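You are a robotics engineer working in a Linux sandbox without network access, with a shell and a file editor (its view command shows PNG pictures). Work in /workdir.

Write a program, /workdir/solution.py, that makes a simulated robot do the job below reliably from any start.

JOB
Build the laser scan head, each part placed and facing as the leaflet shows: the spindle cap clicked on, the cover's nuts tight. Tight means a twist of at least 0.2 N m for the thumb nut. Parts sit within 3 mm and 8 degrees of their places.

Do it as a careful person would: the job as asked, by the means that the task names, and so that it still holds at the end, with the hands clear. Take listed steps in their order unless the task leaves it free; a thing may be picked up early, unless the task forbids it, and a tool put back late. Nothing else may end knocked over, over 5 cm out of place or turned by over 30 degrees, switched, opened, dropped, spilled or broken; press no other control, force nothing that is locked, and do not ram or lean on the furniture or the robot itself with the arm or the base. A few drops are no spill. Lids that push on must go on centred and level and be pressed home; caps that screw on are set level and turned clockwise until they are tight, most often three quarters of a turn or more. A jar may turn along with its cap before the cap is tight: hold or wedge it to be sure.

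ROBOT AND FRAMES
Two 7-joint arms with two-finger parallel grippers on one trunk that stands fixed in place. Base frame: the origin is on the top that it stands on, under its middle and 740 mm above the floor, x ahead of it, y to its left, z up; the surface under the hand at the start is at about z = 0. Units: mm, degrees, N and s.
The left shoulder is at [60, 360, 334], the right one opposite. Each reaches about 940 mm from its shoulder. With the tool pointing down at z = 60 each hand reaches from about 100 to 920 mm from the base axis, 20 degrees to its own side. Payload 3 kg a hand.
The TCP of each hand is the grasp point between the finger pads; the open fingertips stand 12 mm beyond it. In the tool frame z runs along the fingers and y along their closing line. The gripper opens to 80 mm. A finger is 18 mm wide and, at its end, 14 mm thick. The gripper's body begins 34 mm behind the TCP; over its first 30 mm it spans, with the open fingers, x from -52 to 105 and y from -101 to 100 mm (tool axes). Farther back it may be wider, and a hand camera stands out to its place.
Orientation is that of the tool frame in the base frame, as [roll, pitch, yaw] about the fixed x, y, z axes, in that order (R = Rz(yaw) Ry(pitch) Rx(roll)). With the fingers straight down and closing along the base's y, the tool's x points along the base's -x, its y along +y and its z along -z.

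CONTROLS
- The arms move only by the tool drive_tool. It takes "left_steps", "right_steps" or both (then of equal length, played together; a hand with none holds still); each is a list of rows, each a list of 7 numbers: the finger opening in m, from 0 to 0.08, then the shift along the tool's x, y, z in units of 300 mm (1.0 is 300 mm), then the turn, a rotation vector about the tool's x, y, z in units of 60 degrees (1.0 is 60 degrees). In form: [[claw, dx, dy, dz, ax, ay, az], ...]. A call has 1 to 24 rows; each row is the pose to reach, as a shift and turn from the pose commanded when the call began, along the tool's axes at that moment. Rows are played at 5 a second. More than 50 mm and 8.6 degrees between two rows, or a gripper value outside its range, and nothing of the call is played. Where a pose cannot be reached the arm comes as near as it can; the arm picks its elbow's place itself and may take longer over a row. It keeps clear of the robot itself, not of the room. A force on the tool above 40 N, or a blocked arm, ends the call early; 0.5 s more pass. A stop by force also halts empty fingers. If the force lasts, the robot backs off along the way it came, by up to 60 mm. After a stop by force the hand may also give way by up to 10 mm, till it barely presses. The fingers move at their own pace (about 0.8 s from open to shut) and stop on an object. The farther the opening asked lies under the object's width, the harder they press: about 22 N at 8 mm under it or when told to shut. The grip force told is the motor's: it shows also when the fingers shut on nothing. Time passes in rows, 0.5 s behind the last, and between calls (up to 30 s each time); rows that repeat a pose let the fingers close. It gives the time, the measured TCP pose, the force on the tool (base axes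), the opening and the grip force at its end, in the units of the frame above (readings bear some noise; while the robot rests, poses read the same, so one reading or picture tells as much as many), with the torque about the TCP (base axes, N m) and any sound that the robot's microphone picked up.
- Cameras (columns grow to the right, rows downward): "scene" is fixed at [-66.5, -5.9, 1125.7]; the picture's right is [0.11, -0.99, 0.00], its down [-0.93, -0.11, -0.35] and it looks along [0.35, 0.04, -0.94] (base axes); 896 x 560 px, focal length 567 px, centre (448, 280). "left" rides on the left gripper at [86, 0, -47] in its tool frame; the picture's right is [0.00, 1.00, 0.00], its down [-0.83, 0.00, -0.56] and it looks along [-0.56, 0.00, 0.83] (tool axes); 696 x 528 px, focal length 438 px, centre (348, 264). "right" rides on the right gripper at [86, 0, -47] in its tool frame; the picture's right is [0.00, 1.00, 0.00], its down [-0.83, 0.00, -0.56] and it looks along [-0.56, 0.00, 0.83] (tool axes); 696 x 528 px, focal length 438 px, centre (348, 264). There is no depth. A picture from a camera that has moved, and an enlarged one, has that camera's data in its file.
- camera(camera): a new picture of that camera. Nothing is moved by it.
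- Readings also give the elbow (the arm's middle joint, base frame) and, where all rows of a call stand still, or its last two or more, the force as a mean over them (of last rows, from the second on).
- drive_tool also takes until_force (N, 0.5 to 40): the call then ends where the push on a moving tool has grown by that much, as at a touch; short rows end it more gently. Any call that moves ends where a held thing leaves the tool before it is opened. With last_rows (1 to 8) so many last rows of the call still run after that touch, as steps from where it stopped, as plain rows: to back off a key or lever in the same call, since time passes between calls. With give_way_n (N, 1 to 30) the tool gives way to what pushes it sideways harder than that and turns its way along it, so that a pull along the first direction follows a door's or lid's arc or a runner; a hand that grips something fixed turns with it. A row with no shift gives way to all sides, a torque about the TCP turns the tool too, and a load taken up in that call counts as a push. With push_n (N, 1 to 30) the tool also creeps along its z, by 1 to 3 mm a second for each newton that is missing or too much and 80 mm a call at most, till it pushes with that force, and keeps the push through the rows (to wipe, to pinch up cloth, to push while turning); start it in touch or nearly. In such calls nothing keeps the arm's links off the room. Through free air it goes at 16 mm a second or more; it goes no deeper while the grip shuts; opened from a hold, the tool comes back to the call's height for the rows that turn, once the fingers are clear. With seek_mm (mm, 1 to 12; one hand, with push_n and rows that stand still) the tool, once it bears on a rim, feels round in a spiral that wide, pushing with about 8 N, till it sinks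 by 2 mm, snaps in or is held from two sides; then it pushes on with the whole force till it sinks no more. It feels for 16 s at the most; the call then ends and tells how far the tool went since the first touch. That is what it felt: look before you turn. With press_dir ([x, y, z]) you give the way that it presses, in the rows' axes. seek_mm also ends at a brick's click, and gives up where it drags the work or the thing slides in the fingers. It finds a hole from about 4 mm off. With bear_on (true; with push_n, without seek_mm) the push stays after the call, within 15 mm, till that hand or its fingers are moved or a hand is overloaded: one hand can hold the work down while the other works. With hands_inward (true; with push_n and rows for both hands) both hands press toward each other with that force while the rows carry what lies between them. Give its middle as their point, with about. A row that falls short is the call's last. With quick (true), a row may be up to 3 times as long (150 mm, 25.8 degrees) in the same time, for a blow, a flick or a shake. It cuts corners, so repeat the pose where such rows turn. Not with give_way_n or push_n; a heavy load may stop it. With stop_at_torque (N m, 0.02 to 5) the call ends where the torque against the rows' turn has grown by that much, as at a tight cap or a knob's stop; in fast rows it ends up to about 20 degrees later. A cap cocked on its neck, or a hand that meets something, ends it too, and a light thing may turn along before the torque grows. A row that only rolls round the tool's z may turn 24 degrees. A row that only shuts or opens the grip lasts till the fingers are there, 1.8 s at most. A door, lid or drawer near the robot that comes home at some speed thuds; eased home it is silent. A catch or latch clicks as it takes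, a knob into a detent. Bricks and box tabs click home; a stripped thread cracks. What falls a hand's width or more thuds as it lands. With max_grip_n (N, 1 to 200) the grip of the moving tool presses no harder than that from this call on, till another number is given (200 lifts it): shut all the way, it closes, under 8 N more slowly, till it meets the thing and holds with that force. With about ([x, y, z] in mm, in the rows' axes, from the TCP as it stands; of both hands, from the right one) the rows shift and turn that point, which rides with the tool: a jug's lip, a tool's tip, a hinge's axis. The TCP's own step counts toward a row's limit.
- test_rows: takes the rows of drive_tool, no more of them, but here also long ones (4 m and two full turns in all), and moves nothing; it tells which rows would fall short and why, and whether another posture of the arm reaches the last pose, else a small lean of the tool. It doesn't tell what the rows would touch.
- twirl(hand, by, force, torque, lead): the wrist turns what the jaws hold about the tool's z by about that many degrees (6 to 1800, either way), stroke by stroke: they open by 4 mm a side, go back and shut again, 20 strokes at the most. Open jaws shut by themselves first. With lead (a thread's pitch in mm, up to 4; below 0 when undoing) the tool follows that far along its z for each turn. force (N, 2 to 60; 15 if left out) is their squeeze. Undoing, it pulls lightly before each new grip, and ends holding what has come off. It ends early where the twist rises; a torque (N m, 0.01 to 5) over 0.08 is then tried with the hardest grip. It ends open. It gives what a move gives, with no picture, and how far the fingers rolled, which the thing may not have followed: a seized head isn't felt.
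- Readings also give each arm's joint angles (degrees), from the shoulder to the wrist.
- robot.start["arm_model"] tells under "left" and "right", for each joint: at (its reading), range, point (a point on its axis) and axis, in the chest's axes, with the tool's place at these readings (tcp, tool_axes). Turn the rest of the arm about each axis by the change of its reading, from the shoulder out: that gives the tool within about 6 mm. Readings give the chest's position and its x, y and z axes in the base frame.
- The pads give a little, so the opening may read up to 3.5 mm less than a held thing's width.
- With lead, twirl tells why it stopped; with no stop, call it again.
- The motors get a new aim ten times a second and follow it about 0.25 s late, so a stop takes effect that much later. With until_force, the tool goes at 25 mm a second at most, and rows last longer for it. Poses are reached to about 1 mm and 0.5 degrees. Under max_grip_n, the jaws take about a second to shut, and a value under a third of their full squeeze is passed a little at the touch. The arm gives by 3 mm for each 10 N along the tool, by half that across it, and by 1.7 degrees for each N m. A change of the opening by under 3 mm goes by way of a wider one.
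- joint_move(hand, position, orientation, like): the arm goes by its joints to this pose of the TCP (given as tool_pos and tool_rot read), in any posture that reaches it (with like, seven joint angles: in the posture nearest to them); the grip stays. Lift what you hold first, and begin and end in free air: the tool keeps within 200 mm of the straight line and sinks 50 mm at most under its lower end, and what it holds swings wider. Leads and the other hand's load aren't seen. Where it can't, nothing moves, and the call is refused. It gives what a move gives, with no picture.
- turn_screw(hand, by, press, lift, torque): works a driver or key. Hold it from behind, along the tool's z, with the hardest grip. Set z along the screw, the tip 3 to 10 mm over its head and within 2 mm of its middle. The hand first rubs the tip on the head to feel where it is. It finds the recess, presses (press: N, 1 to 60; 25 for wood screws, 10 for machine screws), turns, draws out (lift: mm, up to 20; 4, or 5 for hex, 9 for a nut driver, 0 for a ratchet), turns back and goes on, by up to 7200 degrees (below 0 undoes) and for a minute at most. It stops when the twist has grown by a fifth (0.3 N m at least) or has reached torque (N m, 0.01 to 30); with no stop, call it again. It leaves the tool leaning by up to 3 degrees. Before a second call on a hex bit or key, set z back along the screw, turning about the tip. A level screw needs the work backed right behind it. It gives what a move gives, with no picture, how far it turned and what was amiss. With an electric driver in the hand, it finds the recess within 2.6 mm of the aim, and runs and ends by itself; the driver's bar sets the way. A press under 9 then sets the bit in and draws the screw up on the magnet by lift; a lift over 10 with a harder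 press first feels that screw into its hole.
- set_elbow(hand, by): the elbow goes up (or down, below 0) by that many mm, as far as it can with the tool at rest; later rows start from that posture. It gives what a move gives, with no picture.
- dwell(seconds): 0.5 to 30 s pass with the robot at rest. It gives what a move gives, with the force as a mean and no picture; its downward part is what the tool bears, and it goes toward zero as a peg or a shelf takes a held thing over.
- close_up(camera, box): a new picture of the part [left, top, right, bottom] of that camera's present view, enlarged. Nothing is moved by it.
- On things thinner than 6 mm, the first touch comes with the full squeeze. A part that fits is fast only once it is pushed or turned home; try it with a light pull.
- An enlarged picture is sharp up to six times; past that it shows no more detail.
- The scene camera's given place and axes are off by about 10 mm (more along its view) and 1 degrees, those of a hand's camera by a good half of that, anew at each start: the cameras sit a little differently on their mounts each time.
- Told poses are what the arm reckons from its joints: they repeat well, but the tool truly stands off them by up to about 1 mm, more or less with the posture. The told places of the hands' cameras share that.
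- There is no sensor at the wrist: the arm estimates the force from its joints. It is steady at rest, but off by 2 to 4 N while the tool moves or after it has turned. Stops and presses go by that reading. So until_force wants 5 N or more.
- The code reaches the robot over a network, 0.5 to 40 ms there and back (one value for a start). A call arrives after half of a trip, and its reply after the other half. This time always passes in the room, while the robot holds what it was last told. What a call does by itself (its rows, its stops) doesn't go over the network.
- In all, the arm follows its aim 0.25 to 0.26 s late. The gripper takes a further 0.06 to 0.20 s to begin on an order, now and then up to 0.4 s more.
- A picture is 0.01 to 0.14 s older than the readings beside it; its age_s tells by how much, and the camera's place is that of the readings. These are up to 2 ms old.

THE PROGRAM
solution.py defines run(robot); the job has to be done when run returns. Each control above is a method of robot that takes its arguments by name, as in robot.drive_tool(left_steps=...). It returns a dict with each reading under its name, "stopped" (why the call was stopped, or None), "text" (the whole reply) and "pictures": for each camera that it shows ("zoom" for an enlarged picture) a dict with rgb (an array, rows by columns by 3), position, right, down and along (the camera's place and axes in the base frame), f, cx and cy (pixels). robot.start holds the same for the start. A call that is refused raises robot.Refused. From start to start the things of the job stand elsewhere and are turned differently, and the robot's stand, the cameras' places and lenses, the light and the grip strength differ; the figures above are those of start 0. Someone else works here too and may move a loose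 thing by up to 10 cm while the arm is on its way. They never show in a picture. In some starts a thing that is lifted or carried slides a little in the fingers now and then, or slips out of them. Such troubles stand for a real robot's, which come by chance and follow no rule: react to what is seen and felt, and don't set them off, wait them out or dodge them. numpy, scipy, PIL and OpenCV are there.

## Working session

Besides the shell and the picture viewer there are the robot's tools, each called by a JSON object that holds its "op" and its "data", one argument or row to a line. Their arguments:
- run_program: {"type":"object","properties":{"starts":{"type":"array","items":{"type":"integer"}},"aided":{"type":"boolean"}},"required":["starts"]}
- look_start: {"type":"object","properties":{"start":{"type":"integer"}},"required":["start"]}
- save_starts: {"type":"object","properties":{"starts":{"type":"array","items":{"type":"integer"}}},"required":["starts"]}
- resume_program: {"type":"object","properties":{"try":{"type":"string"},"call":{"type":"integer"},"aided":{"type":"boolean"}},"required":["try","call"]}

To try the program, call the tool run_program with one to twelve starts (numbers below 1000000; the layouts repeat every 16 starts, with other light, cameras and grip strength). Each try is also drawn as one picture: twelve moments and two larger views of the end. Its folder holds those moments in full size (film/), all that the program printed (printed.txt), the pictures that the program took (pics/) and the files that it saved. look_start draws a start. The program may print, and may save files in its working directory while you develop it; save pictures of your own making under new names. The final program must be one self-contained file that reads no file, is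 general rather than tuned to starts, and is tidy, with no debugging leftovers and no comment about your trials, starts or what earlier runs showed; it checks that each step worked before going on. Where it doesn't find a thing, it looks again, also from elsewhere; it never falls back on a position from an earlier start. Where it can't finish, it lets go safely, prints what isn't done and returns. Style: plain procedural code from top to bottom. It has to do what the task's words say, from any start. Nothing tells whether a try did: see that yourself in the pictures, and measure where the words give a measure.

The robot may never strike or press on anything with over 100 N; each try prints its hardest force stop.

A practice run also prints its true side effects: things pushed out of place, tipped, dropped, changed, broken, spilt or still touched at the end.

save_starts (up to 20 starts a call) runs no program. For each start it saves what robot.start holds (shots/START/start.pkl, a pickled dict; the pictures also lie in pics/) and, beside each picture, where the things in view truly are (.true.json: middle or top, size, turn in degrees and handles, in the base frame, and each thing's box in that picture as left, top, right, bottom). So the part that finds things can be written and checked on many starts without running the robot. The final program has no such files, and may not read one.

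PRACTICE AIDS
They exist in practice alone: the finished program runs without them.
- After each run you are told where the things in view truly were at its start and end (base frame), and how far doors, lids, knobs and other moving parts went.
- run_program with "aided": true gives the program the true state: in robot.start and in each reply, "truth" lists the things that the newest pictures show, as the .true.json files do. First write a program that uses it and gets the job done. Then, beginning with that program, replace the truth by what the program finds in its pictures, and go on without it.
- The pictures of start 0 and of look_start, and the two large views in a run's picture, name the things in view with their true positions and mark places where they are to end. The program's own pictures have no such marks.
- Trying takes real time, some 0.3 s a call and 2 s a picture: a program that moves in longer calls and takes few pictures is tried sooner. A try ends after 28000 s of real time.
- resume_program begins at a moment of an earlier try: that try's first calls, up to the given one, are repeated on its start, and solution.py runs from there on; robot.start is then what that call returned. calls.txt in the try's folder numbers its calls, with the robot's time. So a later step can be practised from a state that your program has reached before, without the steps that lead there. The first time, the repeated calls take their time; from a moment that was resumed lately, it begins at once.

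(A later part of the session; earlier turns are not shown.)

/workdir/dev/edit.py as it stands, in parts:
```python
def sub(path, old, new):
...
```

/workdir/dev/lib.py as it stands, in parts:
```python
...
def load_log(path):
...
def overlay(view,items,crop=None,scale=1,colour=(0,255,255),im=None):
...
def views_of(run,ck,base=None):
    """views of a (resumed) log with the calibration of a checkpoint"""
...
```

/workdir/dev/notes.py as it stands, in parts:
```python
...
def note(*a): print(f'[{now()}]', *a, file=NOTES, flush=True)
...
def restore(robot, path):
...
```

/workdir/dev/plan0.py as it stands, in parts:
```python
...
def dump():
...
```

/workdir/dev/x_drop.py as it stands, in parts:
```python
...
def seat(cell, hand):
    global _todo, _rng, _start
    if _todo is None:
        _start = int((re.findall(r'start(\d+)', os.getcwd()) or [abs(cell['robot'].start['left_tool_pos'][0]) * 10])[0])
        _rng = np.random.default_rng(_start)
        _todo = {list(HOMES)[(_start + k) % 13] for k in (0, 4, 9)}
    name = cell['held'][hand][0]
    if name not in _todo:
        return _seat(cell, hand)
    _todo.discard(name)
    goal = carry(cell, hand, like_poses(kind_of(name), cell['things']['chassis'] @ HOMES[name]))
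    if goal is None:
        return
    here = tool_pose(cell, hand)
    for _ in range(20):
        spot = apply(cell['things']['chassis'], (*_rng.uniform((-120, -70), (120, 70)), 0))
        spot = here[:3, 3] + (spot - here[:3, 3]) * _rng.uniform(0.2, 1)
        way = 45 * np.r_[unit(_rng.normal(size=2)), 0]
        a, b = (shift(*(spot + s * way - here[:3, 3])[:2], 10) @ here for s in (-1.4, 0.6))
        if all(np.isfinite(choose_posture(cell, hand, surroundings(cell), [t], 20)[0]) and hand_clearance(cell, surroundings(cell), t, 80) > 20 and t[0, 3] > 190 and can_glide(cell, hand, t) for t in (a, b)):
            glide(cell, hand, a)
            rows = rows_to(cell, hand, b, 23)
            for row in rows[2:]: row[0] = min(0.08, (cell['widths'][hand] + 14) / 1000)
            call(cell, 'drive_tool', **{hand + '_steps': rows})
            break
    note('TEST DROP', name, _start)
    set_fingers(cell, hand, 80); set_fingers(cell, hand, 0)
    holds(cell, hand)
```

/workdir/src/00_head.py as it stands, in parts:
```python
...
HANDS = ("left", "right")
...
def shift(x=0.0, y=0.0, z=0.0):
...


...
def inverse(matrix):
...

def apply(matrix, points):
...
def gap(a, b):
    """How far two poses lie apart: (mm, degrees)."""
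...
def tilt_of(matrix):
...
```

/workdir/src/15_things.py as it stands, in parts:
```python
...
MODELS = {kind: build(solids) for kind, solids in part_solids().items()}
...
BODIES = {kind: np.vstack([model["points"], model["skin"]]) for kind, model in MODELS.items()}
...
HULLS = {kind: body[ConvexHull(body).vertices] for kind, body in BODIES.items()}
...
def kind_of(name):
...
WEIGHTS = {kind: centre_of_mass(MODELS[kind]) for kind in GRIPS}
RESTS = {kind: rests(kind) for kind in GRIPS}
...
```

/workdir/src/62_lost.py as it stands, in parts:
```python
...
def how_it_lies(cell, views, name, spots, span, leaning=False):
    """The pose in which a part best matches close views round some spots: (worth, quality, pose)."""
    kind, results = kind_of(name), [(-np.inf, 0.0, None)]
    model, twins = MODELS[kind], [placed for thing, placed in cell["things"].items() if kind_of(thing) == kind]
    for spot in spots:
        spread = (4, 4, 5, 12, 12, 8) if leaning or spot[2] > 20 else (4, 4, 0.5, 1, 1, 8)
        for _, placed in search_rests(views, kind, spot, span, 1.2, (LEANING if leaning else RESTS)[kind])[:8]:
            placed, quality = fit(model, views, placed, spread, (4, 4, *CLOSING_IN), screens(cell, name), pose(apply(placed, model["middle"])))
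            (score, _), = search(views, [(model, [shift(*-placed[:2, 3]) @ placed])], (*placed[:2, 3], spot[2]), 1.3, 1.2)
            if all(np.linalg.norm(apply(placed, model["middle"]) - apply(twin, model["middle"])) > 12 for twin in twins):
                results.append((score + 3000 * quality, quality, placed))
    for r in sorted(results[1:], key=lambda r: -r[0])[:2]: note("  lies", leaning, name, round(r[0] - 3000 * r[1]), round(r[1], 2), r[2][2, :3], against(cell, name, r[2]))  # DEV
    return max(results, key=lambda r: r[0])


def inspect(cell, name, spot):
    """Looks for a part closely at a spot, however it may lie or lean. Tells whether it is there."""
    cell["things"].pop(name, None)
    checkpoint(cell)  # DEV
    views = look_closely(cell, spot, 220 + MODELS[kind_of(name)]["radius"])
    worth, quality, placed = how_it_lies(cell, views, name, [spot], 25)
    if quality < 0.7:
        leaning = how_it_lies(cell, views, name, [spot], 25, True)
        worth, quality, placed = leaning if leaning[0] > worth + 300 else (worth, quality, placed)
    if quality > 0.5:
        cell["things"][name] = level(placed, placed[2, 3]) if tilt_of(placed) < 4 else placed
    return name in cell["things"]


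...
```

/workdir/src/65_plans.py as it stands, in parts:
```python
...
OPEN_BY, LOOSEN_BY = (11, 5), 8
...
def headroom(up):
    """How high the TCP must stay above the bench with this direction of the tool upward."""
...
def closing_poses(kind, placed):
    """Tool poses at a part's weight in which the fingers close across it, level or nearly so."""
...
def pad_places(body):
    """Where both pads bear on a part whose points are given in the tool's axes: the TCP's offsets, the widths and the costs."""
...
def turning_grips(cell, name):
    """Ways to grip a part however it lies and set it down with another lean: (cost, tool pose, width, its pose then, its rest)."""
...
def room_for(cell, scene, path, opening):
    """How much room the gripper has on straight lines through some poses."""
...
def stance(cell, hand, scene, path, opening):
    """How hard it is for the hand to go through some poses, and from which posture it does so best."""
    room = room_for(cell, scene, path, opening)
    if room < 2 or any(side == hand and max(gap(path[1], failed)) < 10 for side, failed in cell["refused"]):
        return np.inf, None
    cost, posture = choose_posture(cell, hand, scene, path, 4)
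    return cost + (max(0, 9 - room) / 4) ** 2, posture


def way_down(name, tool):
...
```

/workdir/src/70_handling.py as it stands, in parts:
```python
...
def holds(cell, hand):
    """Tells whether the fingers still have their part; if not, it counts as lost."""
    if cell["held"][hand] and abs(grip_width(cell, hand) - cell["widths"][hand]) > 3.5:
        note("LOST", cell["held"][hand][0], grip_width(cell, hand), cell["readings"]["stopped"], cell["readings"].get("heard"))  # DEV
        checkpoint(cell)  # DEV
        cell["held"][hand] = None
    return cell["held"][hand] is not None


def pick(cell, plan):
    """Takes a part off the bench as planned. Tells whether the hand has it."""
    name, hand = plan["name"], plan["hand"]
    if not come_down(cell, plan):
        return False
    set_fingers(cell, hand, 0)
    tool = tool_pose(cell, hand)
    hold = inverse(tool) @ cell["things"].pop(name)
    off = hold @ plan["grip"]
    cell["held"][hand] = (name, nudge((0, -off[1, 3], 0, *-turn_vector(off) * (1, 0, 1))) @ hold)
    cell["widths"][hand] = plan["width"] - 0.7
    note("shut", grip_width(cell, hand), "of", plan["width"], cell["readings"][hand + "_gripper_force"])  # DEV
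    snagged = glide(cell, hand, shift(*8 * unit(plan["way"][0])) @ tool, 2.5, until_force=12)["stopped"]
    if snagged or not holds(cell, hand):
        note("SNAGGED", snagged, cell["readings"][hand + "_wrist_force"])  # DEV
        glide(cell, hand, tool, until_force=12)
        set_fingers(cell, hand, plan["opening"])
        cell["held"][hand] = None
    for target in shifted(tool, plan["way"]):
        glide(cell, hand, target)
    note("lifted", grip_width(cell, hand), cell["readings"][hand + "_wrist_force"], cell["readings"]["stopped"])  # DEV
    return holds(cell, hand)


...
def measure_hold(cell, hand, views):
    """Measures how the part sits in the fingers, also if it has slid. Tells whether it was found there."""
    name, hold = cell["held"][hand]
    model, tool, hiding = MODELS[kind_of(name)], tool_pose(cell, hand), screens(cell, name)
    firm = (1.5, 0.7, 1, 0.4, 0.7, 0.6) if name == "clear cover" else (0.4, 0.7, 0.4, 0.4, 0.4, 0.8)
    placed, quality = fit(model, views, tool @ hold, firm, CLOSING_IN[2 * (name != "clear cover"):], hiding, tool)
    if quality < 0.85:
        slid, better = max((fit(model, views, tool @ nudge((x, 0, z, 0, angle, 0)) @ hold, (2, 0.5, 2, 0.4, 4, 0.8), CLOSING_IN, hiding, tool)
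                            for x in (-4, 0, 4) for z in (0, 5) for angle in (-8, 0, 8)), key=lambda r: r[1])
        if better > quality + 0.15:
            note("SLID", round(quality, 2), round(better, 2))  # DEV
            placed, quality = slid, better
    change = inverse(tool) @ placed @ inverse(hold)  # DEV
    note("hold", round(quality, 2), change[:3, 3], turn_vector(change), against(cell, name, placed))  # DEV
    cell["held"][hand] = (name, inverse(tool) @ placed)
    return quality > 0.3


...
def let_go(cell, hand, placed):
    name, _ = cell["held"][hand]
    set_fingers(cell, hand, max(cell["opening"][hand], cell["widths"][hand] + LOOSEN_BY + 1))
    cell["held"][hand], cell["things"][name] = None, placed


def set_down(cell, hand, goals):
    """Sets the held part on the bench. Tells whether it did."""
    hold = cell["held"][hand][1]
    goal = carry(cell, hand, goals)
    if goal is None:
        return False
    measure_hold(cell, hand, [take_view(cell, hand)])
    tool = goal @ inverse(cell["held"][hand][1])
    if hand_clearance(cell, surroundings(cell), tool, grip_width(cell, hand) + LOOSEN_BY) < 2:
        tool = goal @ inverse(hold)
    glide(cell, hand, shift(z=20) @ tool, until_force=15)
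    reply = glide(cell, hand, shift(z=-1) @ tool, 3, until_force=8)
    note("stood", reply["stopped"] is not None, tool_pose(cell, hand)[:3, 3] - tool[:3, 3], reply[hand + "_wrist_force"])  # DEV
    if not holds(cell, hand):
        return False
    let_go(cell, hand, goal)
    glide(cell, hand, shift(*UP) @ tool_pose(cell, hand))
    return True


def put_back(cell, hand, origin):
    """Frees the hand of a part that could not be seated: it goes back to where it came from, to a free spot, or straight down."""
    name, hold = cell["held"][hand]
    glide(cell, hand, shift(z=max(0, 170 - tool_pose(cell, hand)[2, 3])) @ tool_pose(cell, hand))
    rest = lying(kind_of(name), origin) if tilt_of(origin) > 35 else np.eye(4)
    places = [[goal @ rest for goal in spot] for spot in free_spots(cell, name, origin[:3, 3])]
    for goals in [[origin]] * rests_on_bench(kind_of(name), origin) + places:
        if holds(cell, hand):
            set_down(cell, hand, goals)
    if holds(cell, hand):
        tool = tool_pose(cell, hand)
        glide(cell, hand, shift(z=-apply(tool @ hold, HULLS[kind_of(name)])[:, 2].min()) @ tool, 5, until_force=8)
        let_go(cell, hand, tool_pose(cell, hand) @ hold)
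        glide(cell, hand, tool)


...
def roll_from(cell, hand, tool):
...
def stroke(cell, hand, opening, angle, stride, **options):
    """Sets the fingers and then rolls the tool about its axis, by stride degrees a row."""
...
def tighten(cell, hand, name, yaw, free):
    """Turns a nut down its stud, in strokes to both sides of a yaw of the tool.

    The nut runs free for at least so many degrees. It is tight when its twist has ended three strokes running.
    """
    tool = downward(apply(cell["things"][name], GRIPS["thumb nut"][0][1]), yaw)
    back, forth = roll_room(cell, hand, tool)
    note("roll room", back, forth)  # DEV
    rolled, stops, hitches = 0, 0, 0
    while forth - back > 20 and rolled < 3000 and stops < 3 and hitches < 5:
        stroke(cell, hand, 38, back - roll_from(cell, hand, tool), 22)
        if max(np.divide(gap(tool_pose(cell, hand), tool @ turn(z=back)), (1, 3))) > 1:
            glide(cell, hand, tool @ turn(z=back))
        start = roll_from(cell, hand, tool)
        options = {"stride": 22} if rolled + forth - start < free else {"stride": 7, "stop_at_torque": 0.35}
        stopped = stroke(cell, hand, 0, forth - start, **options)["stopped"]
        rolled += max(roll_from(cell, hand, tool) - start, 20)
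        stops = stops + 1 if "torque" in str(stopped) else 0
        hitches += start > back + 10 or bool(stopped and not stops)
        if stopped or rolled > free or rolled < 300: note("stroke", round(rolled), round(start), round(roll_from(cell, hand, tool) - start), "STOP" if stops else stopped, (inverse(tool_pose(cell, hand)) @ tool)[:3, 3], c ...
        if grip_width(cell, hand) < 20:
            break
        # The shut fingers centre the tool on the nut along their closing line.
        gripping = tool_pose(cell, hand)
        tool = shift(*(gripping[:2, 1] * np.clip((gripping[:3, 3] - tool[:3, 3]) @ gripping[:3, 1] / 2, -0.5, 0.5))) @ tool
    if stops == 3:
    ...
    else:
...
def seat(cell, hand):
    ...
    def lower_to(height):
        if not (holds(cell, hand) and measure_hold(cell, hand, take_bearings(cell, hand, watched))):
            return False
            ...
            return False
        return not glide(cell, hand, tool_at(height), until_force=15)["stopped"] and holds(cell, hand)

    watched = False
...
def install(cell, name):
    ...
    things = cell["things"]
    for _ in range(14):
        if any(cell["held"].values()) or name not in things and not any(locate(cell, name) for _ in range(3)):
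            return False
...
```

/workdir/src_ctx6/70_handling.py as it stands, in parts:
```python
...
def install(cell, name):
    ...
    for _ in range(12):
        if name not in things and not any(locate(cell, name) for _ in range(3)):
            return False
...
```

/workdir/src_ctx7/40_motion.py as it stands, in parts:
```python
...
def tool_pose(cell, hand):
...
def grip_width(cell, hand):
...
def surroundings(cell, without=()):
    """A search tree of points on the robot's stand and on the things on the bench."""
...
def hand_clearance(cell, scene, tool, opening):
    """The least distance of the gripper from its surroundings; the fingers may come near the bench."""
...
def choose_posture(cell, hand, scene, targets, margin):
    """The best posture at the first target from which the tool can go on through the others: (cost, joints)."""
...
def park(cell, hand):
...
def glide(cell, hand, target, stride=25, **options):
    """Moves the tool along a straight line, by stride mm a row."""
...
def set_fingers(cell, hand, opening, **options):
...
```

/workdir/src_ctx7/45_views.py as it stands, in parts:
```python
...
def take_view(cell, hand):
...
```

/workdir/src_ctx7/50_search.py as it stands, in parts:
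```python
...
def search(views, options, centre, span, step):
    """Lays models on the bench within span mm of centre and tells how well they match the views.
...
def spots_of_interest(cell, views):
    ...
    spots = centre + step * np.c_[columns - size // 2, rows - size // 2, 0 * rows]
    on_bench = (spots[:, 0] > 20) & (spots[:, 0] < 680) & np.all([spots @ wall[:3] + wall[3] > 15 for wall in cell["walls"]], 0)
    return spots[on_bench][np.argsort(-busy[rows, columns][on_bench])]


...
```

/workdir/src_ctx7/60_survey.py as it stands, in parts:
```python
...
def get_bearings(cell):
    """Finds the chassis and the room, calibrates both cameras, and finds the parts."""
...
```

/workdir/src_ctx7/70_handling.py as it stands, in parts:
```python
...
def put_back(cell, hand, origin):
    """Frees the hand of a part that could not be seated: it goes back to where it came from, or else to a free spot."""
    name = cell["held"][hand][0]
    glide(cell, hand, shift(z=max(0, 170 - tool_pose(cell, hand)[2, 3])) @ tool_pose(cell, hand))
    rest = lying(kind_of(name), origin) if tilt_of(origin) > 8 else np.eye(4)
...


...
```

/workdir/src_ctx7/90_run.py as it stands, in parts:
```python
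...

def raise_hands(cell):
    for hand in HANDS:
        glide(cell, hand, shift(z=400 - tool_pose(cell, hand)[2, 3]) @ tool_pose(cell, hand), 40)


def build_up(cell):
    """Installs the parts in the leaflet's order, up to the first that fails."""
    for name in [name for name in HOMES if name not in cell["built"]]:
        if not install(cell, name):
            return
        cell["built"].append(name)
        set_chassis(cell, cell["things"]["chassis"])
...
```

```bash
cd /workdir && cat > dev/lies.py <<'EOF'
import re,glob,collections
rows=collections.defaultdict(list)
for f in sorted(glob.glob('/workdir/runs/02[5-9]*/notes.txt')+glob.glob('/workdir/runs/0[3-9]*/notes.txt')):
    last=None
    for l in open(f):
        m=re.match(r'\[(\d+)\]   lies (True|False)? ?([a-z ]+?)(?: [12])? (-?\d+) ([\d.]+) \[(.*?)\] (.*)',l)
        if not m: continue
        key=(m[1],m[2])
        if key==last: continue
        last=key
        t=re.search(r'off truth \[(.*?)\].*tilt ([\d.]+)/([\d.]+)',m[7])
        good=bool(t and abs(float(t[2])-float(t[3]))<8 and max(abs(float(x)) for x in t[1].split())<45)
        rows[m[3]].append((good,int(m[4]),float(m[5]),m[2][0] if m[2] else '',f.split('/')[-2][-2:]+':'+m[1]))
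for k,v in rows.items():
    print(k)
    print('  good',sorted([(s+int(3000*q),s,q) for g,s,q,l,w in v if g])[:6])
    print('  bad ',sorted([(s+int(3000*q),s,q,l,w) for g,s,q,l,w in v if not g])[::-1][:5])
EOF
python dev/lies.py
```

```text
slit plate
  good [(923, 83, 0.28), (2612, 692, 0.64), (3192, 1032, 0.72), (3236, 716, 0.84), (3335, 815, 0.84), (3525, 1035, 0.83)]
  bad  []
thumb nut
  good [(2429, 749, 0.56), (2534, 734, 0.6), (2539, 1069, 0.49), (2557, 1087, 0.49), (2597, 827, 0.59), (2638, 1078, 0.52)]
  bad  [(1352, 452, 0.3, 'T', '85:783'), (1292, 392, 0.3, 'T', '81:988'), (1250, 440, 0.27, 'T', '85:821'), (1014, 114, 0.3, 'F', '80:1415'), (910, 130, 0.26, 'F', '80:1436')]
beam shaper
  good [(3606, 1386, 0.74), (3642, 1782, 0.62), (3963, 2043, 0.64), (4102, 1732, 0.79), (4173, 1593, 0.86), (4399, 2239, 0.72)]
  bad  []
spindle cap
  good [(2495, 695, 0.6), (2615, 935, 0.56), (2620, 940, 0.56), (2622, 702, 0.64), (2853, 363, 0.83), (3064, 424, 0.88)]
  bad  []
beam sensor
  good [(2741, 701, 0.68), (2959, 709, 0.75), (2960, 890, 0.69), (2960, 890, 0.69), (3000, 960, 0.68), (3001, 961, 0.68)]
  bad  []
clear cover
  good [(4232, 1952, 0.76), (4273, 1963, 0.77), (4346, 2156, 0.73), (4352, 2132, 0.74), (4382, 2192, 0.73), (4453, 1933, 0.84)]
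  bad  [(-1, -691, 0.23, 'F', '80:831')]
laser module
  good [(3573, 1653, 0.64), (3579, 1840, 0.58), (3651, 1821, 0.61), (3750, 1860, 0.63), (3790, 1840, 0.65), (3811, 1831, 0.66)]
  bad  [(2643, 1923, 0.24, 'T', '87:183'), (2599, 1730, 0.29, 'T', '82:156'), (2579, 1349, 0.41, 'T', '88:191'), (1751, 731, 0.34, 'T', '87:145')]
collimator lens
  good [(2673, 1293, 0.46), (2683, 1303, 0.46), (2910, 1320, 0.53), (2963, 1343, 0.54), (3110, 1280, 0.61), (3111, 1281, 0.61)]
  bad  []
corner mirror
  good [(3270, 1170, 0.7), (3473, 1283, 0.73), (3480, 1290, 0.73), (3496, 1096, 0.8), (3534, 1284, 0.75), (3536, 1286, 0.75)]
  bad  [(810, -30, 0.28, 'T', '88:326'), (696, 66, 0.21, 'F', '88:326')]
sloped mirror
  good [(4554, 2124, 0.81), (4732, 2122, 0.87)]
  bad  [(-187, -577, 0.13, 'T', '82:615'), (-204, -774, 0.19, 'F', '82:615')]
polygon mirror
  good [(3518, 1388, 0.71)]
  bad  [(3714, 1254, 0.82, 'T', '87:379'), (928, 298, 0.21, 'F', '87:379')]
scan lens
  good [(3892, 1492, 0.8), (4364, 1694, 0.89), (5054, 2414, 0.88), (5322, 2982, 0.78), (5569, 2989, 0.86)]
  bad  [(1651, 782, 0.29, 'F', '91:601'), (1087, 427, 0.22, 'T', '91:601'), (428, -382, 0.27, 'F', '87:544'), (400, -440, 0.28, 'F', '91:621'), (336, -414, 0.25, 'T', '87:544')]
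```

```bash
cd /workdir && sed -n '/^\[7[0-9]\]/,/^\[27[0-9]\]/p' runs/029_start80/notes.txt | cut -c1-200 | head -70; echo; sed -n '/^\[9[0-9]\]/,$p' runs/029_start83/notes.txt | cut -c1-200 | head -60
```

```text
[72] chassis 0.85 [-0.34 -0.27  0.04] [-0.03  0.   -0.1 ]
[72] hold 0.86 [-0.41 -0.13 -0.01] [ 0.09  0.06 -0.21] off truth [-0.39 -0.16  0.4 ] yaw 0.6 tilt 0.1/0
[74] chassis 0.78 [-0.27  0.11  0.24] [-0.03  0.07  0.  ]
[74] hold 0.86 [ 0.06  0.26 -0.28] [0.01 0.09 0.01] off truth [ 0.43 -0.26  0.59] yaw 0.1 tilt 0.3/0
[76] down True [-0.15 -0.04  5.05] [0.1, -2.9, -3.4] None
[77] down False [-0.35  0.06 -0.15] [-0.1, -0.1, 3.3] None
[80] chassis 0.79 [ 0.62  0.07 -0.21] [ 0.07 -0.1  -0.03]
[80] seated 0.83 [-0.14 -0.69 -0.14] [-0.63  0.17 -0.32] off truth [-0.26 -0.42  0.03] yaw 0.2 tilt 0.0/0
[80] PLAN corner mirror ('corner mirror', 'right', 'stand', 1.7, 37.0, 180, [79.0, 21.0, -0.0, 125.0, -0.0, 34.0, -68.0])
[84] find again corner mirror 1100 0.77 off truth [ 0.95 -0.52  0.12] yaw 0.5 tilt 0.0/0
[86] find again corner mirror 1409 0.81 off truth [ 0.88 -0.77  0.14] yaw 0.5 tilt 0.0/0
[88] shut 25.2 of 26 39.0
[90] lifted 25.2 [1.2, -0.1, -1.5] None
[91] LOST corner mirror 18.4 None None
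[123] chassis anew [(0.62, [0.6, 0.2]), (0.62, [0.6, 0.2])]
[123] leads corner mirror [(1434, [379.0, 113.0]), (1396, [379.0, 114.0]), (-47, [352.0, -127.0])]
[145]   lies False corner mirror 1793 0.59 [ 0.   -0.01  1.  ] off truth [ 0.17 -0.87 -0.22] yaw 0.7 tilt 0.4/0
[145]   lies False corner mirror 1794 0.59 [ 0. -0.  1.] off truth [ 0.17 -0.87 -0.22] yaw 0.7 tilt 0.3/0
[145]   lies True corner mirror 1796 0.6 [ 0.   -0.01  1.  ] off truth [ 0.16 -0.88 -0.22] yaw 0.7 tilt 0.4/0
[145]   lies True corner mirror 1797 0.6 [ 0.   -0.01  1.  ] off truth [ 0.17 -0.87 -0.22] yaw 0.7 tilt 0.4/0
[145] PLAN corner mirror ('corner mirror', 'left', 'seat', 1.2, 37.0, 180, [38.0, 2.0, -0.0, 154.0, -0.0, 23.0, -42.0])
[152] find again corner mirror 1466 0.75 off truth [-0.42  0.14  0.17] yaw -0.1 tilt 0.0/0
[154] find again corner mirror 1400 0.84 off truth [-0.65  0.33 -0.01] yaw 0.0 tilt 0.0/0
[156] shut 25.2 of 26 38.8
[158] lifted 25.2 [0.6, -1.2, -2.0] None
[161] chassis 0.82 [-0.4  -0.56  0.03] [0.08 0.11 0.01]
[161] hold 0.86 [-0.   -0.31 -0.33] [-0.01  0.01 -0.43] off truth [-0.45  0.46  0.6 ] yaw -0.4 tilt 0.3/0
[162] LOST corner mirror 18.7 None None
[196] chassis anew [(0.62, [0.9, 0.2]), (0.62, [0.9, 0.2])]
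[196] leads corner mirror [(949, [271.0, 360.0]), (-108, [360.0, -90.0]), (-137, [361.0, 439.0])]
[215]   lies False corner mirror 1607 0.82 [-0.  0.  1.] off truth [-0.84 -0.34 -0.44] yaw -0.1 tilt 0.4/0
[215]   lies False corner mirror 570 0.7 [0.01 0.   1.  ] off truth [-0.94 -0.29 -0.73] yaw 89.7 tilt 0.4/0
[215] PLAN corner mirror ('corner mirror', 'right', 'stand', 3.9, 37.0, 180, [47.0, 60.0, 42.0, 69.0, -40.0, 64.0, -118.0])
[222] find again corner mirror 1123 0.88 off truth [-0.61 -0.56 -0.47] yaw 0.0 tilt 0.0/0
[224] find again corner mirror 1316 0.94 off truth [-0.29 -0.47 -0.63] yaw 0.1 tilt 0.0/0
[226] shut 25.6 of 26 39.4
[228] lifted 25.2 [1.8, 0.7, -0.7] None
[231] hold 0.94 [-0.16 -0.38 -0.07] [-0.08 -0.01  0.2 ] off truth [ 0.56 -0.37  0.54] yaw -0.2 tilt 0.0/0
[233] stood True [-0.17 -0.2   0.04] [-0.2, -1.5, 0.3]
[235] PLAN corner mirror ('corner mirror', 'left', 'seat', 1.2, 37.0, 180, [40.0, 2.0, -0.0, 154.0, -0.0, 23.0, 85.0])
[242] find again corner mirror 1234 0.92 off truth [ 0.18 -0.1   0.08] yaw 0.3 tilt 0.0/0
[244] find again corner mirror 1326 0.92 off truth [-0.   -0.45 -0.22] yaw 0.3 tilt 0.0/0
[246] shut 25.2 of 26 39.3
[248] lifted 25.2 [0.3, -0.7, -3.4] None
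[251] chassis 0.86 [ 0.81 -0.12 -0.16] [0.14 0.06 0.06]
[251] hold 0.81 [-0.17  0.08 -0.26] [ 0.18  0.1  -0.64] off truth [-1.01 -0.06 -0.4 ] yaw 0.0 tilt 0.3/0
[253] chassis 0.88 [ 0.25  0.03 -0.12] [-0.18 -0.05 -0.04]
[253] hold 0.74 [ 0.01 -0.43 -0.05] [ 0.01  0.07 -0.16] off truth [-1.33 -0.55  0.08] yaw 0.3 tilt 0.3/0
[255] down True [ 0.22 -0.12  0.52] [1.4, 2.1, 0.1] None
[258] chassis 0.82 [-0.13  0.35 -0.22] [0.1  0.06 0.04]
[258] seated 0.86 [-0.05 -0.22  0.36] [0.   0.17 0.63] off truth [-1.31 -0.9  -0.54] yaw -0.8 tilt 0.1/0
[258] PLAN collimator lens ('collimator lens', 'left', 'seat', 3.3, 43.0, 180, [53.0, -10.0, -0.0, 171.0, -0.0, 20.0, -0.0])
[262] find again collimator lens 1421 0.93 off truth [-0.14 -0.05 -0.07] yaw 0.5 tilt 0.0/0
[264] find again collimator lens 1643 0.95 off truth [-0.48 -0.07  0.18] yaw 0.4 tilt 0.0/0
[266] shut 31.3 of 32 38.6
[268] lifted 31.3 [-0.6, -0.5, -2.8] None
[274] TEST DROP collimator lens 80

[91] hold 0.86 [-0.17  0.23 -0.35] [-0.18  0.12  0.5 ] off truth [-1.95  0.23  1.06] yaw 0.3 tilt 0.4/0
[93] stood False [0.35 0.47 0.99] [-0.5, 0.4, 2.0]
[95] PLAN corner mirror ('corner mirror', 'right', 'seat', 1.2, 37.0, 180, [58.0, 60.0, 0.0, 56.0, -0.0, 64.0, 103.0])
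[99] find again corner mirror 1322 0.95 off truth [-1.37  0.47  0.22] yaw 0.3 tilt 0.0/0
[101] find again corner mirror 1513 0.95 off truth [-1.55  0.54  0.41] yaw 0.2 tilt 0.0/0
[103] shut 25.2 of 26 24.2
[105] lifted 25.2 [-0.4, -0.2, -0.8] None
[111] TEST DROP corner mirror 83
[113] LOST corner mirror 0.0 None None
[145] chassis anew [(0.62, [1.8, 0.2]), (0.61, [1.8, 0.2])]
[145] leads corner mirror [(-104, [418.0, -152.0]), (-143, [312.0, 183.0]), (-155, [161.0, 236.0])]
[165]   lies False corner mirror 1323 0.83 [ 0.17  0.88 -0.45] off truth [  7.   -16.57  31.1 ] yaw -0.1 tilt 116.5/116
[165]   lies False corner mirror 1322 0.83 [ 0.17  0.88 -0.45] off truth [  7.   -16.57  31.1 ] yaw -0.2 tilt 116.5/116
[188]   lies False corner mirror 1096 0.8 [ 0.18  0.88 -0.45] off truth [  6.19 -16.27  31.88] yaw -0.6 tilt 116.5/116
[188]   lies False corner mirror 1094 0.8 [ 0.18  0.88 -0.45] off truth [  6.19 -16.27  31.88] yaw -0.6 tilt 116.5/116
[188] PLAN corner mirror ('corner mirror', 'right', 'turn', 14.9, 37.0, 78, [63.0, 11.0, -3.0, 135.0, -5.0, 52.0, -45.0])
[192] find again corner mirror 919 0.92 off truth [  6.15 -16.76  32.  ] yaw -0.2 tilt 116.5/116
[194] find again corner mirror 811 0.88 off truth [  6.07 -16.67  32.03] yaw -0.2 tilt 116.5/116
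[196] shut 25.5 of 26.0 23.8
[198] lifted 0.0 [-0.4, 0.1, 0.1] stopped in row 4 (right hand): the held thing left the tool; the commanded pose is now the measured one
[198] LOST corner mirror 0.0 stopped in row 4 (right hand): the held thing left the tool; the commanded pose is now the measured one None
[230] chassis anew [(0.61, [0.3, 0.2]), (0.61, [0.3, 0.2])]
[230] leads corner mirror [(-127, [161.0, 235.0]), (-178, [451.0, 47.0]), (-178, [307.0, 174.0])]
[250]   lies False corner mirror 1292 0.76 [ 0.59  0.59 -0.55] off truth [  1.74 -16.82  37.27] yaw -0.6 tilt 123.5/123
[250]   lies False corner mirror 1292 0.76 [ 0.59  0.59 -0.55] off truth [  1.74 -16.82  37.27] yaw -0.6 tilt 123.5/123
[270]   lies False corner mirror 1341 0.76 [ 0.59  0.59 -0.55] off truth [  1.83 -16.95  37.21] yaw -0.6 tilt 123.6/123
[270]   lies False corner mirror 1341 0.76 [ 0.59  0.59 -0.55] off truth [  1.83 -16.95  37.21] yaw -0.6 tilt 123.6/123
[270] PLAN corner mirror None
[303] chassis anew [(0.56, [0.3, 0.2]), (0.56, [0.3, 0.2])]
[303] leads corner mirror [(-102, [165.0, 233.0]), (-118, [396.0, 381.0]), (-176, [309.0, 185.0])]
[323]   lies False corner mirror 1288 0.75 [ 0.59  0.59 -0.55] off truth [  1.79 -16.87  37.3 ] yaw -0.5 tilt 123.4/123
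[323]   lies False corner mirror 1288 0.74 [ 0.59  0.59 -0.55] off truth [  1.79 -16.87  37.3 ] yaw -0.5 tilt 123.4/123
[343]   lies False corner mirror 1347 0.77 [ 0.59  0.59 -0.55] off truth [  1.69 -16.94  37.22] yaw -0.6 tilt 123.4/123
[343]   lies False corner mirror 1342 0.77 [ 0.59  0.59 -0.55] off truth [  1.69 -16.94  37.22] yaw -0.6 tilt 123.4/123
[343] PLAN corner mirror None
[376] chassis anew [(0.67, [0.5, 0.1]), (0.67, [0.5, 0.1])]
[376] leads corner mirror [(-100, [418.0, -154.0]), (-142, [312.0, 183.0]), (-167, [159.0, 7.0])]
[396]   lies False corner mirror 1306 0.76 [ 0.59  0.59 -0.55] off truth [  1.94 -16.74  37.28] yaw -0.6 tilt 123.5/123
[396]   lies False corner mirror 1304 0.76 [ 0.59  0.59 -0.55] off truth [  1.93 -16.74  37.28] yaw -0.6 tilt 123.5/123
[416]   lies False corner mirror 1361 0.79 [ 0.59  0.59 -0.55] off truth [  1.75 -16.92  37.28] yaw -0.4 tilt 123.4/123
[416]   lies False corner mirror 1361 0.79 [ 0.59  0.59 -0.55] off truth [  1.75 -16.92  37.28] yaw -0.4 tilt 123.4/123
[416] PLAN corner mirror None
[449] chassis anew [(0.69, [0.7, 0.2]), (0.69, [0.7, 0.2])]
[449] leads corner mirror [(-124, [161.0, 235.0]), (-179, [307.0, 174.0]), (-186, [417.0, -165.0])]
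[469]   lies False corner mirror 1286 0.75 [ 0.59  0.59 -0.55] off truth [  1.79 -16.73  37.17] yaw -0.6 tilt 123.4/123
[469]   lies False corner mirror 1286 0.75 [ 0.59  0.59 -0.55] off truth [  1.79 -16.73  37.17] yaw -0.6 tilt 123.4/123
[489]   lies False corner mirror 1355 0.78 [ 0.59  0.59 -0.55] off truth [  1.79 -16.89  37.04] yaw -0.5 tilt 123.5/123
[489]   lies False corner mirror 1354 0.78 [ 0.59  0.59 -0.55] off truth [  1.79 -16.89  37.04] yaw -0.6 tilt 123.5/123
[489] PLAN corner mirror None
[522] chassis anew [(0.63, [0.6, 0.2]), (0.63, [0.6, 0.2])]
[522] leads corner mirror [(-110, [150.0, 205.0]), (-152, [396.0, 381.0]), (-171, [309.0, 185.0])]
[542]   lies False corner mirror 1283 0.73 [ 0.59  0.59 -0.55] off truth [  1.64 -16.77  37.12] yaw -0.6 tilt 123.5/123
[542]   lies False corner mirror 1283 0.73 [ 0.59  0.59 -0.55] off truth [  1.64 -16.77  37.12] yaw -0.6 tilt 123.5/123
[562]   lies False corner mirror 1344 0.78 [ 0.59  0.59 -0.55] off truth [  1.71 -16.81  37.2 ] yaw -0.6 tilt 123.6/123
[562]   lies False corner mirror 1344 0.78 [ 0.59  0.59 -0.55] off truth [  1.71 -16.81  37.2 ] yaw -0.6 tilt 123.6/123
[562] PLAN corner mirror None
[595] chassis anew [(0.66, [0.6, 0.2]), (0.66, [0.6, 0.2])]
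[595] leads corner mirror [(-101, [418.0, -152.0]), (-151, [312.0, 183.0]), (-153, [159.0, 7.0])]
[615]   lies False corner mirror 1290 0.73 [ 0.59  0.59 -0.55] off truth [  1.73 -16.8   37.09] yaw -0.7 tilt 123.6/123
[615]   lies False corner mirror 1289 0.73 [ 0.59  0.59 -0.55] off truth [  1.73 -16.8   37.1 ] yaw -0.7 tilt 123.6/123
```

```bash
cd /workdir && for f in runs/02[3-9]*/notes.txt; do g=$(grep -m1 " shut " $f | awk '{print $NF}'); d=$(grep -c "of 19.2" $f); echo "$g $(basename $(dirname $f)) diag=$d $(grep ' stroke ' $f | grep STOP | awk '{printf "%s/%s ", $3,$5}')"; done | sort -n; python - <<'EOF'
import json
for t in json.load(open('/workdir/shots/0/pics/000_scene.true.json')) if 0 else []: print(t)
EOF
ls shots/0 shots/0/pics; grep -h -A12 '"corner mirror"' shots/0/pics/*scene*.true.json | head -40
```

```text
21.0 027_start50 diag=0 
22.2 029_start81 diag=0 1990/7 2010/10 2030/11 1924/97 1944/19 1967/23 
22.6 027_start51 diag=0 
22.8 023_start25 diag=0 
22.9 023_start29 diag=0 
23.2 029_start87 diag=0 
23.6 029_start85 diag=0 1938/106 1990/51 2010/9 1678/130 1805/126 1926/121 
 024_start27 diag=0 
24.4 028_start67 diag=0 
24.4 029_start83 diag=0 
24.8 027_start60 diag=0 
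25.9 028_start75 diag=0 250/110 1030/80 1292/122 1567/135 1912/65 1932/3 1959/27 251/111 648/116 1341/132 1983/82 2003/1 2023/1 
 027_start53 diag=0 
 027_start59 diag=0 
29.4 025_start48 diag=0 
30.2 026_start48 diag=0 
31.1 023_start32 diag=0 
32.2 028_start71 diag=0 2003/41 2023/7 2043/13 1961/90 1981/4 2001/6 
33.5 029_start91 diag=0 1823/138 1920/97 1961/41 1677/125 1770/93 1986/76 2006/7 2026/1 
33.6 027_start52 diag=0 
33.6 028_start79 diag=0 1981/7 2001/19 2021/20 1980/14 2000/18 2021/21 
33.8 028_start69 diag=0 1936/114 1967/31 1987/2 1797/116 1905/108 1925/16 
34.0 028_start65 diag=0 678/118 1911/112 1931/4 1965/34 1679/139 1959/139 1991/33 2011/3 
34.9 028_start64 diag=0 182/42 202/7 222/15 
35.1 029_start89 diag=0 
35.2 027_start56 diag=0 
35.6 027_start55 diag=0 
35.9 029_start84 diag=0 1941/111 1961/11 1981/14 1992/1 2012/3 2032/1 
37.2 028_start66 diag=0 1983/22 2003/3 2027/24 1980/10 2000/14 2080/13 2100/14 2160/15 2180/15 2260/17 2300/19 2340/19 2360/18 2420/18 2460/12 2480/9 2500/12 
37.5 028_start77 diag=0 1903/83 1923/1 1943/1 1903/62 1923/16 1943/1 
38.1 028_start78 diag=0 1923/102 1943/15 1963/15 1915/111 1956/41 1976/0 
39.1 029_start80 diag=0 1906/48 1926/2 1946/1 1987/1 2007/2 2027/3 
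39.2 027_start57 diag=0 
40.3 023_start27 diag=0 
41.5 029_start82 diag=0 1914/86 1961/47 1981/14 1688/142 1817/129 1956/139 
41.9 027_start62 diag=0 
41.9 029_start88 diag=0 1941/113 1961/11 1981/13 1886/57 1937/51 1957/13 
42.4 027_start49 diag=0 
43.0 027_start63 diag=0 
45.2 025_start45 diag=0 
shots/0:
pics
start.pkl

shots/0/pics:
000_left.json
000_left.png
000_left.true.json
000_right.json
000_right.png
000_right.true.json
000_scene.json
000_scene.png
000_scene.true.json
{"time_s": 0.0, "things": [{"name": "scan head chassis", "centre": [218.0, -58.0, 36.0], "size": [280.0, 170.0, 72.0], "yaw": 170.0, "tilt": 0, "foot_top_z": [0.0, 72.0], "box": [426, 267, 542, 424]}, {"name": "laser module", "centre": [358.0, 304.0, 21.0], "size": [50.0, 26.0, 41.0], "yaw": 80.0, "tilt": 0, "foot_top_z": [0.0, 41.0], "box": [309, 250, 337, 272]}, {"name": "collimator lens", "centre": [252.0, 109.0, 21.0], "size": [14.0, 32.0, 41.0], "yaw": -53.0, "tilt": 0, "foot_top_z": [0.0, 41.0], "box": [399, 309, 414, 328]}, {"name": "slit plate", "centre": [145.0, 120.0, 21.0], "size": [14.0, 32.0, 42.0], "yaw": -14.0, "tilt": 0, "foot_top_z": [0.0, 42.0], "box": [384, 361, 403, 376]}, {"name": "beam shaper", "centre": [237.0, 336.0, 18.0], "size": [14.0, 32.0, 36.0], "yaw": -7.0, "tilt": 0, "foot_top_z": [0.0, 36.0], "box": [286, 306, 306, 320]}, {"name": "corner mirror", "centre": [177.0, 185.0, 20.0], "size": [26.0, 26.0, 40.0], "yaw": 56.0, "tilt": 0, "foot_top_z": [0.0, 40.0], "box": [353, 339, 374, 361]}, {"name": "scan lens", "centre": [460.0, 202.0, 18.0], "size": [16.0, 56.0, 35.0], "yaw": 111.0, "tilt": 0, "foot_top_z": [0.0, 35.0], "box": [371, 208, 384, 238]}, {"name": "sloped mirror", "centre": [374.0, 456.0, 18.0], "size": [22.0, 50.0, 36.0], "yaw": 40.0, "tilt": 0, "foot_top_z":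 [0.0, 36.0], "box": [242, 238, 269, 260]}, {"name": "beam sensor", "centre": [420.0, 268.0, 16.0], "size": [24.0, 22.0, 32.0], "yaw": 110.0, "tilt": 0, "foot_top_z": [0.0, 32.0], "box": [338, 228, 352, 245]}, {"name": "polygon mirror", "centre": [507.0, 273.0, 7.0], "size": [47.0, 54.0, 14.0], "yaw": 36.0, "tilt": 0, "foot_top_z": [0.0, 14.0], "box": [338, 191, 361, 215]}, {"name": "clear cover", "centre": [283.0, -386.0, 12.0], "size": [280.0, 170.0, 24.0], "yaw": 60.0, "tilt": 0, "foot_top_z": [0.0, 24.0], "box": [571, 266, 724, 382]}, {"name": "spindle cap", "centre": [294.0, 383.0, 8.0], "size": [20.0, 20.0, 15.0], "yaw": -99.0, "tilt": 0, "foot_top_z": [0.0, 15.0], "box": [275, 282, 286, 293]}, {"name": "thumb nut", "centre": [500.0, -366.0, 9.0], "size": [27.0, 27.0, 18.0], "yaw": 112.0, "tilt": 0, "foot_top_z": [0.0, 18.0], "box": [630, 227, 645, 240]}, {"name": "thumb nut", "centre": [471.0, -201.0, 9.0], "size": [27.0, 27.0, 18.0], "yaw": -38.0, "tilt": 0, "foot_top_z": [0.0, 18.0], "box": [555, 231, 568, 245]}, {"name": "leaflet", "centre": [631.0, -68.0, 133.0], "size": [420.0, 193.0, 265.0], "yaw": -96.0, "tilt": 0, "foot_top_z": [0.0, 265.0], "box": [406, 54, 630, 225]}]}
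```

```bash
cd /workdir && ls -la --time-style=full-iso runs/029_start89 | awk '{print $5,$7,$9}' | tail -22; tail -8 runs/029_start89/notes.txt | cut -c1-220; tail -12 runs/029_start89/calls.txt | cut -c1-200; cat runs/029_start89/printed.txt | tail; ls runs/029_start89/pics | tail -3; for s in 80 81 82 83 84 85 87 88 91; do stat -c '%y %n' runs/029_start$s/log.pkl; done; free -m
```

```text
2048494 09:05:50.185855281 ck_236.pkl
2048497 09:06:18.340844037 ck_256.pkl
2048500 09:06:44.113869854 ck_273.pkl
2048499 09:07:09.116371334 ck_293.pkl
2048501 09:07:21.788621151 ck_302.pkl
2048323 09:07:24.130336891 ck_305.pkl
2048204 09:08:15.545680492 ck_338.pkl
2048377 09:08:50.329455860 ck_358.pkl
2048501 09:09:33.436470696 ck_381.pkl
2048341 09:10:22.631904238 ck_401.pkl
2048216 09:11:17.570085525 ck_434.pkl
2048370 09:11:52.846777031 ck_456.pkl
2048499 09:12:38.824185473 ck_485.pkl
2048493 09:13:01.392509783 ck_503.pkl
2048339 08:59:43.208553094 ck_58.pkl
2048494 09:00:35.864024371 ck_78.pkl
4096 09:17:23.396543567 film
1467066 00:00:00.000000000 film.png
12638 09:14:04.872545351 notes.txt
20480 09:16:54.996543822 pics
0 08:54:54.434720278 printed.txt
109796 08:54:53.678252917 solution.py
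[489] find again beam sensor 659 0.82 off truth [ 0.96 -0.08  0.3 ] yaw 0.7 tilt 0.0/0
[491] find again beam sensor 614 0.73 off truth [ 0.84 -0.51  0.04] yaw 0.8 tilt 0.0/0
[493] shut 21.3 of 22 34.4
[495] lifted 21.3 [1.1, -0.7, -1.4] None
[501] TEST DROP beam sensor 89
[503] LOST beam sensor 0.0 None None
[535] chassis anew [(0.64, [1.0, 0.2]), (0.65, [1.2, 0.1])]
[535] leads beam sensor [(-111, [147.0, -25.0]), (-112, [402.0, 36.0]), (-115, [311.0, -278.0])]
546 693.8 s close_up
547 693.9 s close_up
548 695.9 s joint_move
549 695.9 s close_up
550 695.9 s close_up
551 696.0 s close_up
552 696.0 s close_up
553 700.1 s joint_move
554 700.1 s close_up
555 700.1 s close_up
556 700.2 s close_up
557 700.2 s close_up
600_zoom.png
601_zoom.json
601_zoom.png
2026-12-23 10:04:02.272518416 +0000 runs/029_start80/log.pkl
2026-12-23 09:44:09.764529132 +0000 runs/029_start81/log.pkl
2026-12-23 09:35:08.088534000 +0000 runs/029_start82/log.pkl
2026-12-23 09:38:30.852532178 +0000 runs/029_start83/log.pkl
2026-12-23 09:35:27.368533827 +0000 runs/029_start84/log.pkl
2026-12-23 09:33:02.528535128 +0000 runs/029_start85/log.pkl
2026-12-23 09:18:53.808542755 +0000 runs/029_start87/log.pkl
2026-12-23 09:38:02.188532435 +0000 runs/029_start88/log.pkl
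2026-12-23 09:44:34.028528914 +0000 runs/029_start91/log.pkl
               total        used        free      shared  buff/cache   available
Mem:            3984         369        3177          13         678        3615
Swap:              0           0           0
```

```bash
cd /workdir && python - <<'EOF'
exec(open('dev/edit.py').read())
sub('70_handling.py','''    if cell["held"][hand] and abs(grip_width(cell, hand) - cell["widths"][hand]) > 3.5:
''','''    if cell["held"][hand] and grip_width(cell, hand) < 5:
''')
sub('70_handling.py','''    return cell["held"][hand] is not None

''','''    return cell["held"][hand] is not None


def holds_as_meant(cell, hand):
    """Tells whether the fingers have their part across the width by which it was to be taken."""
    if holds(cell, hand) and abs(grip_width(cell, hand) - cell["widths"][hand]) > 3.5: note("ASKEW", grip_width(cell, hand))  # DEV
    return holds(cell, hand) and abs(grip_width(cell, hand) - cell["widths"][hand]) <= 3.5

''')
sub('70_handling.py','if snagged or not holds(cell, hand):','if snagged or not holds_as_meant(cell, hand):')
sub('70_handling.py','''    set_fingers(cell, hand, max(cell["opening"][hand], cell["widths"][hand] + LOOSEN_BY + 1))''','''    set_fingers(cell, hand, max(grip_width(cell, hand), cell["widths"][hand]) + LOOSEN_BY + 1)''')
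sub('70_handling.py','''    measure_hold(cell, hand, [take_view(cell, hand)])
    tool = goal''','''    if holds_as_meant(cell, hand):
        measure_hold(cell, hand, [take_view(cell, hand)])
    tool = goal''')
sub('70_handling.py','if not (holds(cell, hand) and measure_hold(','if not (holds_as_meant(cell, hand) and measure_hold(')
sub('70_handling.py','["stopped"] and holds(cell, hand)\n','["stopped"] and holds_as_meant(cell, hand)\n')
sub('70_handling.py','''    if holds(cell, hand):
        tool = tool_pose(cell, hand)
        glide(cell, hand, shift(z=-apply(tool @ hold, HULLS[kind_of(name)])[:, 2].min()) @ tool, 5, until_force=8)
        let_go(cell, hand, tool_pose(cell, hand) @ hold)
        glide(cell, hand, tool)
''','''    if holds(cell, hand):
        lay_down(cell, hand)
''')
sub('70_handling.py','''def put_back(cell, hand, origin):''','''def lay_down(cell, hand):
    """Lowers the held part onto whatever is beneath it, and leaves it there."""
    (name, hold), tool = cell["held"][hand], tool_pose(cell, hand)
    glide(cell, hand, shift(z=-apply(tool @ hold, HULLS[kind_of(name)])[:, 2].min()) @ tool, 5, until_force=8)
    let_go(cell, hand, tool_pose(cell, hand) @ hold)
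    glide(cell, hand, tool)


def put_back(cell, hand, origin):''')
sub('70_handling.py','''    name, hold = cell["held"][hand]
    glide(cell, hand, shift(z=max(0, 170''','''    name = cell["held"][hand][0]
    glide(cell, hand, shift(z=max(0, 170''')
sub('70_handling.py','It is tight when its twist has ended three strokes running.','It is tight when its twist has cut short three strokes running.')
sub('70_handling.py','rolled < 3000 and','rolled < 3300 and')
sub('70_handling.py','''"stop_at_torque": 0.35}
        stopped = stroke(cell, hand, 0, forth - start, **options)["stopped"]
        rolled += max(roll_from(cell, hand, tool) - start, 20)
        stops = stops + 1 if "torque" in str(stopped) else 0
        hitches += start > back + 10 or bool(stopped and not stops)
''','''"stop_at_torque": 0.35 if rolled < 2600 else 0.28}
        stopped = stroke(cell, hand, 0, forth - start, **options)["stopped"]
        turned = roll_from(cell, hand, tool) - start
        rolled += max(turned, 20)
        stops = stops + 1 if "torque" in str(stopped) and turned < 35 else 0
        hitches += start > back + 10 or bool(stopped and "torque" not in stopped)
''')
sub('70_handling.py','"STOP" if stops else stopped','"STOP" if "torque" in str(stopped) else stopped')
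sub('70_handling.py','for _ in range(14):','for _ in range(20):')
sub('70_handling.py','''        if any(cell["held"].values()) or name not in things and not''','''        if name not in things and not''')
sub('62_lost.py','''    for r in sorted(results[1:], key=lambda r: -r[0])[:2]: note("  lies", leaning, name, round(r[0] - 3000 * r[1]),''','''    for r in sorted(results[1:], key=lambda r: -r[0])[:2]: note("  lies", leaning, name, round(max(r[0], -9999) - 3000 * r[1]),''')
sub('62_lost.py','    if quality > 0.5:\n','    if quality > 0.42 and worth > 1900:\n')
sub('50_search.py','(spots[:, 0] > 20) & (spots[:, 0] < 680) & np.all','(spots[:, 0] > 20) & (spots[:, :2] < 680).all(1) & np.all')
sub('65_plans.py','''    room = room_for(cell, scene, path, opening)
    if room < 2 or any(side == hand and max(gap(path[1], failed)) < 10 for side, failed in cell["refused"]):
        return np.inf, None
    cost, posture = choose_posture(cell, hand, scene, path, 4)
    return cost + (max(0, 9 - room) / 4) ** 2, posture
''','''    room = room_for(cell, scene, path, opening)
    failures = [gap(path[1], failed)[1] for side, failed in cell["refused"] if side == hand and gap(path[1], failed)[0] < 10]
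    if room < 2 or min(failures, default=180) < 10:
        return np.inf, None
    cost, posture = choose_posture(cell, hand, scene, path, 4)
    return cost + (max(0, 9 - room) / 4) ** 2 + 2 * len(failures), posture
''')
sub('90_run.py','''    raise_hands(cell)
    if get_bearings(cell):
        build_up(cell)
    for hand in HANDS:
        park(cell, hand)
''','''    try:
        raise_hands(cell)
        if get_bearings(cell):
            build_up(cell)
    except robot.Refused as refusal:
        print("The robot refused a move:", refusal)
    for hand in HANDS:
        if holds(cell, hand):
            lay_down(cell, hand)
        park(cell, hand)
''')
EOF
cat > /tmp/t83.py <<'EOF'
exec(open('/workdir/dev/lib.py').read())
cell=restore(None,'/workdir/runs/029_start83/ck_270.pkl'); name='corner mirror'; P=cell['things'][name]
print(inverse(cell['things']['chassis'])@P, apply(inverse(cell['things']['chassis'])@P,WEIGHTS[name]), cell['things']['chassis'])
scene=surroundings(cell,[name])
for tool in closing_poses(name,P):
    body=apply(inverse(tool)@P,BODIES[name]); o,w,c=pad_places(body)
    ok=apply(tool,o)[:,2]>headroom(tool[2,:3]) if len(o) else []
    rooms=[hand_clearance(cell,scene,tool@shift(*a),b+5) for a,b in zip(o[ok],w[ok])] if len(o) else []
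    print(tool[:3,1].round(2),round(tilt_of(tool)),len(o),np.round(max(rooms,default=-99),1))
print(len(turning_grips(cell,name)))
print([(np.round(r[2,:3],2)) for r in RESTS[name]])
EOF
python /tmp/t83.py
```

```text
Traceback (most recent call last):
  File "/tmp/t83.py", line 2, in <module>
    cell=restore(None,'/workdir/runs/029_start83/ck_270.pkl'); name='corner mirror'; P=cell['things'][name]
                                                                                       ~~~~~~~~~~~~~~^^^^^^
KeyError: 'corner mirror'
```

```bash
cd /workdir && cat > /tmp/t83a.py <<'EOF'
exec(open('/workdir/dev/lib.py').read())
log=load_log('029_start83')[:275]; pickle.dump(log,open('/tmp/l83.pkl','wb'))
cell,V=views_of('/tmp/l83.pkl','029_start83/ck_270',0); name='corner mirror'
views=[v for k,v in V.items() if 250<k<=270]; print([k for k in V if 250<k<=270])
t=[t for t in log[270][2].get('truth') or log[266][2]['truth'] if t['name']==name][0]; print(t)
r=how_it_lies(cell,views,name,[np.array([*t['centre'][:2],33])],25)
cell['things'][name]=r[2]; cell['robot']=None; cell['readings']={k:v for k,v in cell['readings'].items() if k!='pictures'}
pickle.dump(cell,open('/tmp/ck_270.pkl','wb'))
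ims=[overlay(v,[(MODELS[name],r[2])],crop=90) for v in views]
cv2.imwrite('/workdir/v.png',np.hstack([cv2.resize(i,(400,400)) for i in ims])[...,::-1])
EOF
python /tmp/t83a.py; sed -i 's#/workdir/runs/029_start83/ck_270.pkl#/tmp/ck_270.pkl#' /tmp/t83.py; python /tmp/t83.py
```

```text
Traceback (most recent call last):
  File "/tmp/t83a.py", line 3, in <module>
    cell,V=views_of('/tmp/l83.pkl','029_start83/ck_270',0); name='corner mirror'
           ~~~~~~~~^^^^^^^^^^^^^^^^^^^^^^^^^^^^^^^^^^^^^^^
  File "<string>", line 76, in views_of
  File "/workdir/src/45_views.py", line 60, in take_sharp_view
    quarters = [[call(cell, "close_up", camera=hand, box=[x, y, x + width // 2, y + height // 2])["pictures"]["zoom"]
                 ~~~~^^^^^^^^^^^^^^^^^^^^^^^^^^^^^^^^^^^^^^^^^^^^^^^^^^^^^^^^^^^^^^^^^^^^^^^^^^^^
  File "/workdir/src/40_motion.py", line 17, in call
    reply = getattr(cell["robot"], control)(**arguments)
  File "<string>", line 20, in control
IndexError: list index out of range
Traceback (most recent call last):
  File "/tmp/t83.py", line 2, in <module>
    cell=restore(None,'/tmp/ck_270.pkl'); name='corner mirror'; P=cell['things'][name]
  File "<string>", line 32, in restore
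FileNotFoundError: [Errno 2] No such file or directory: '/tmp/ck_270.pkl'
```

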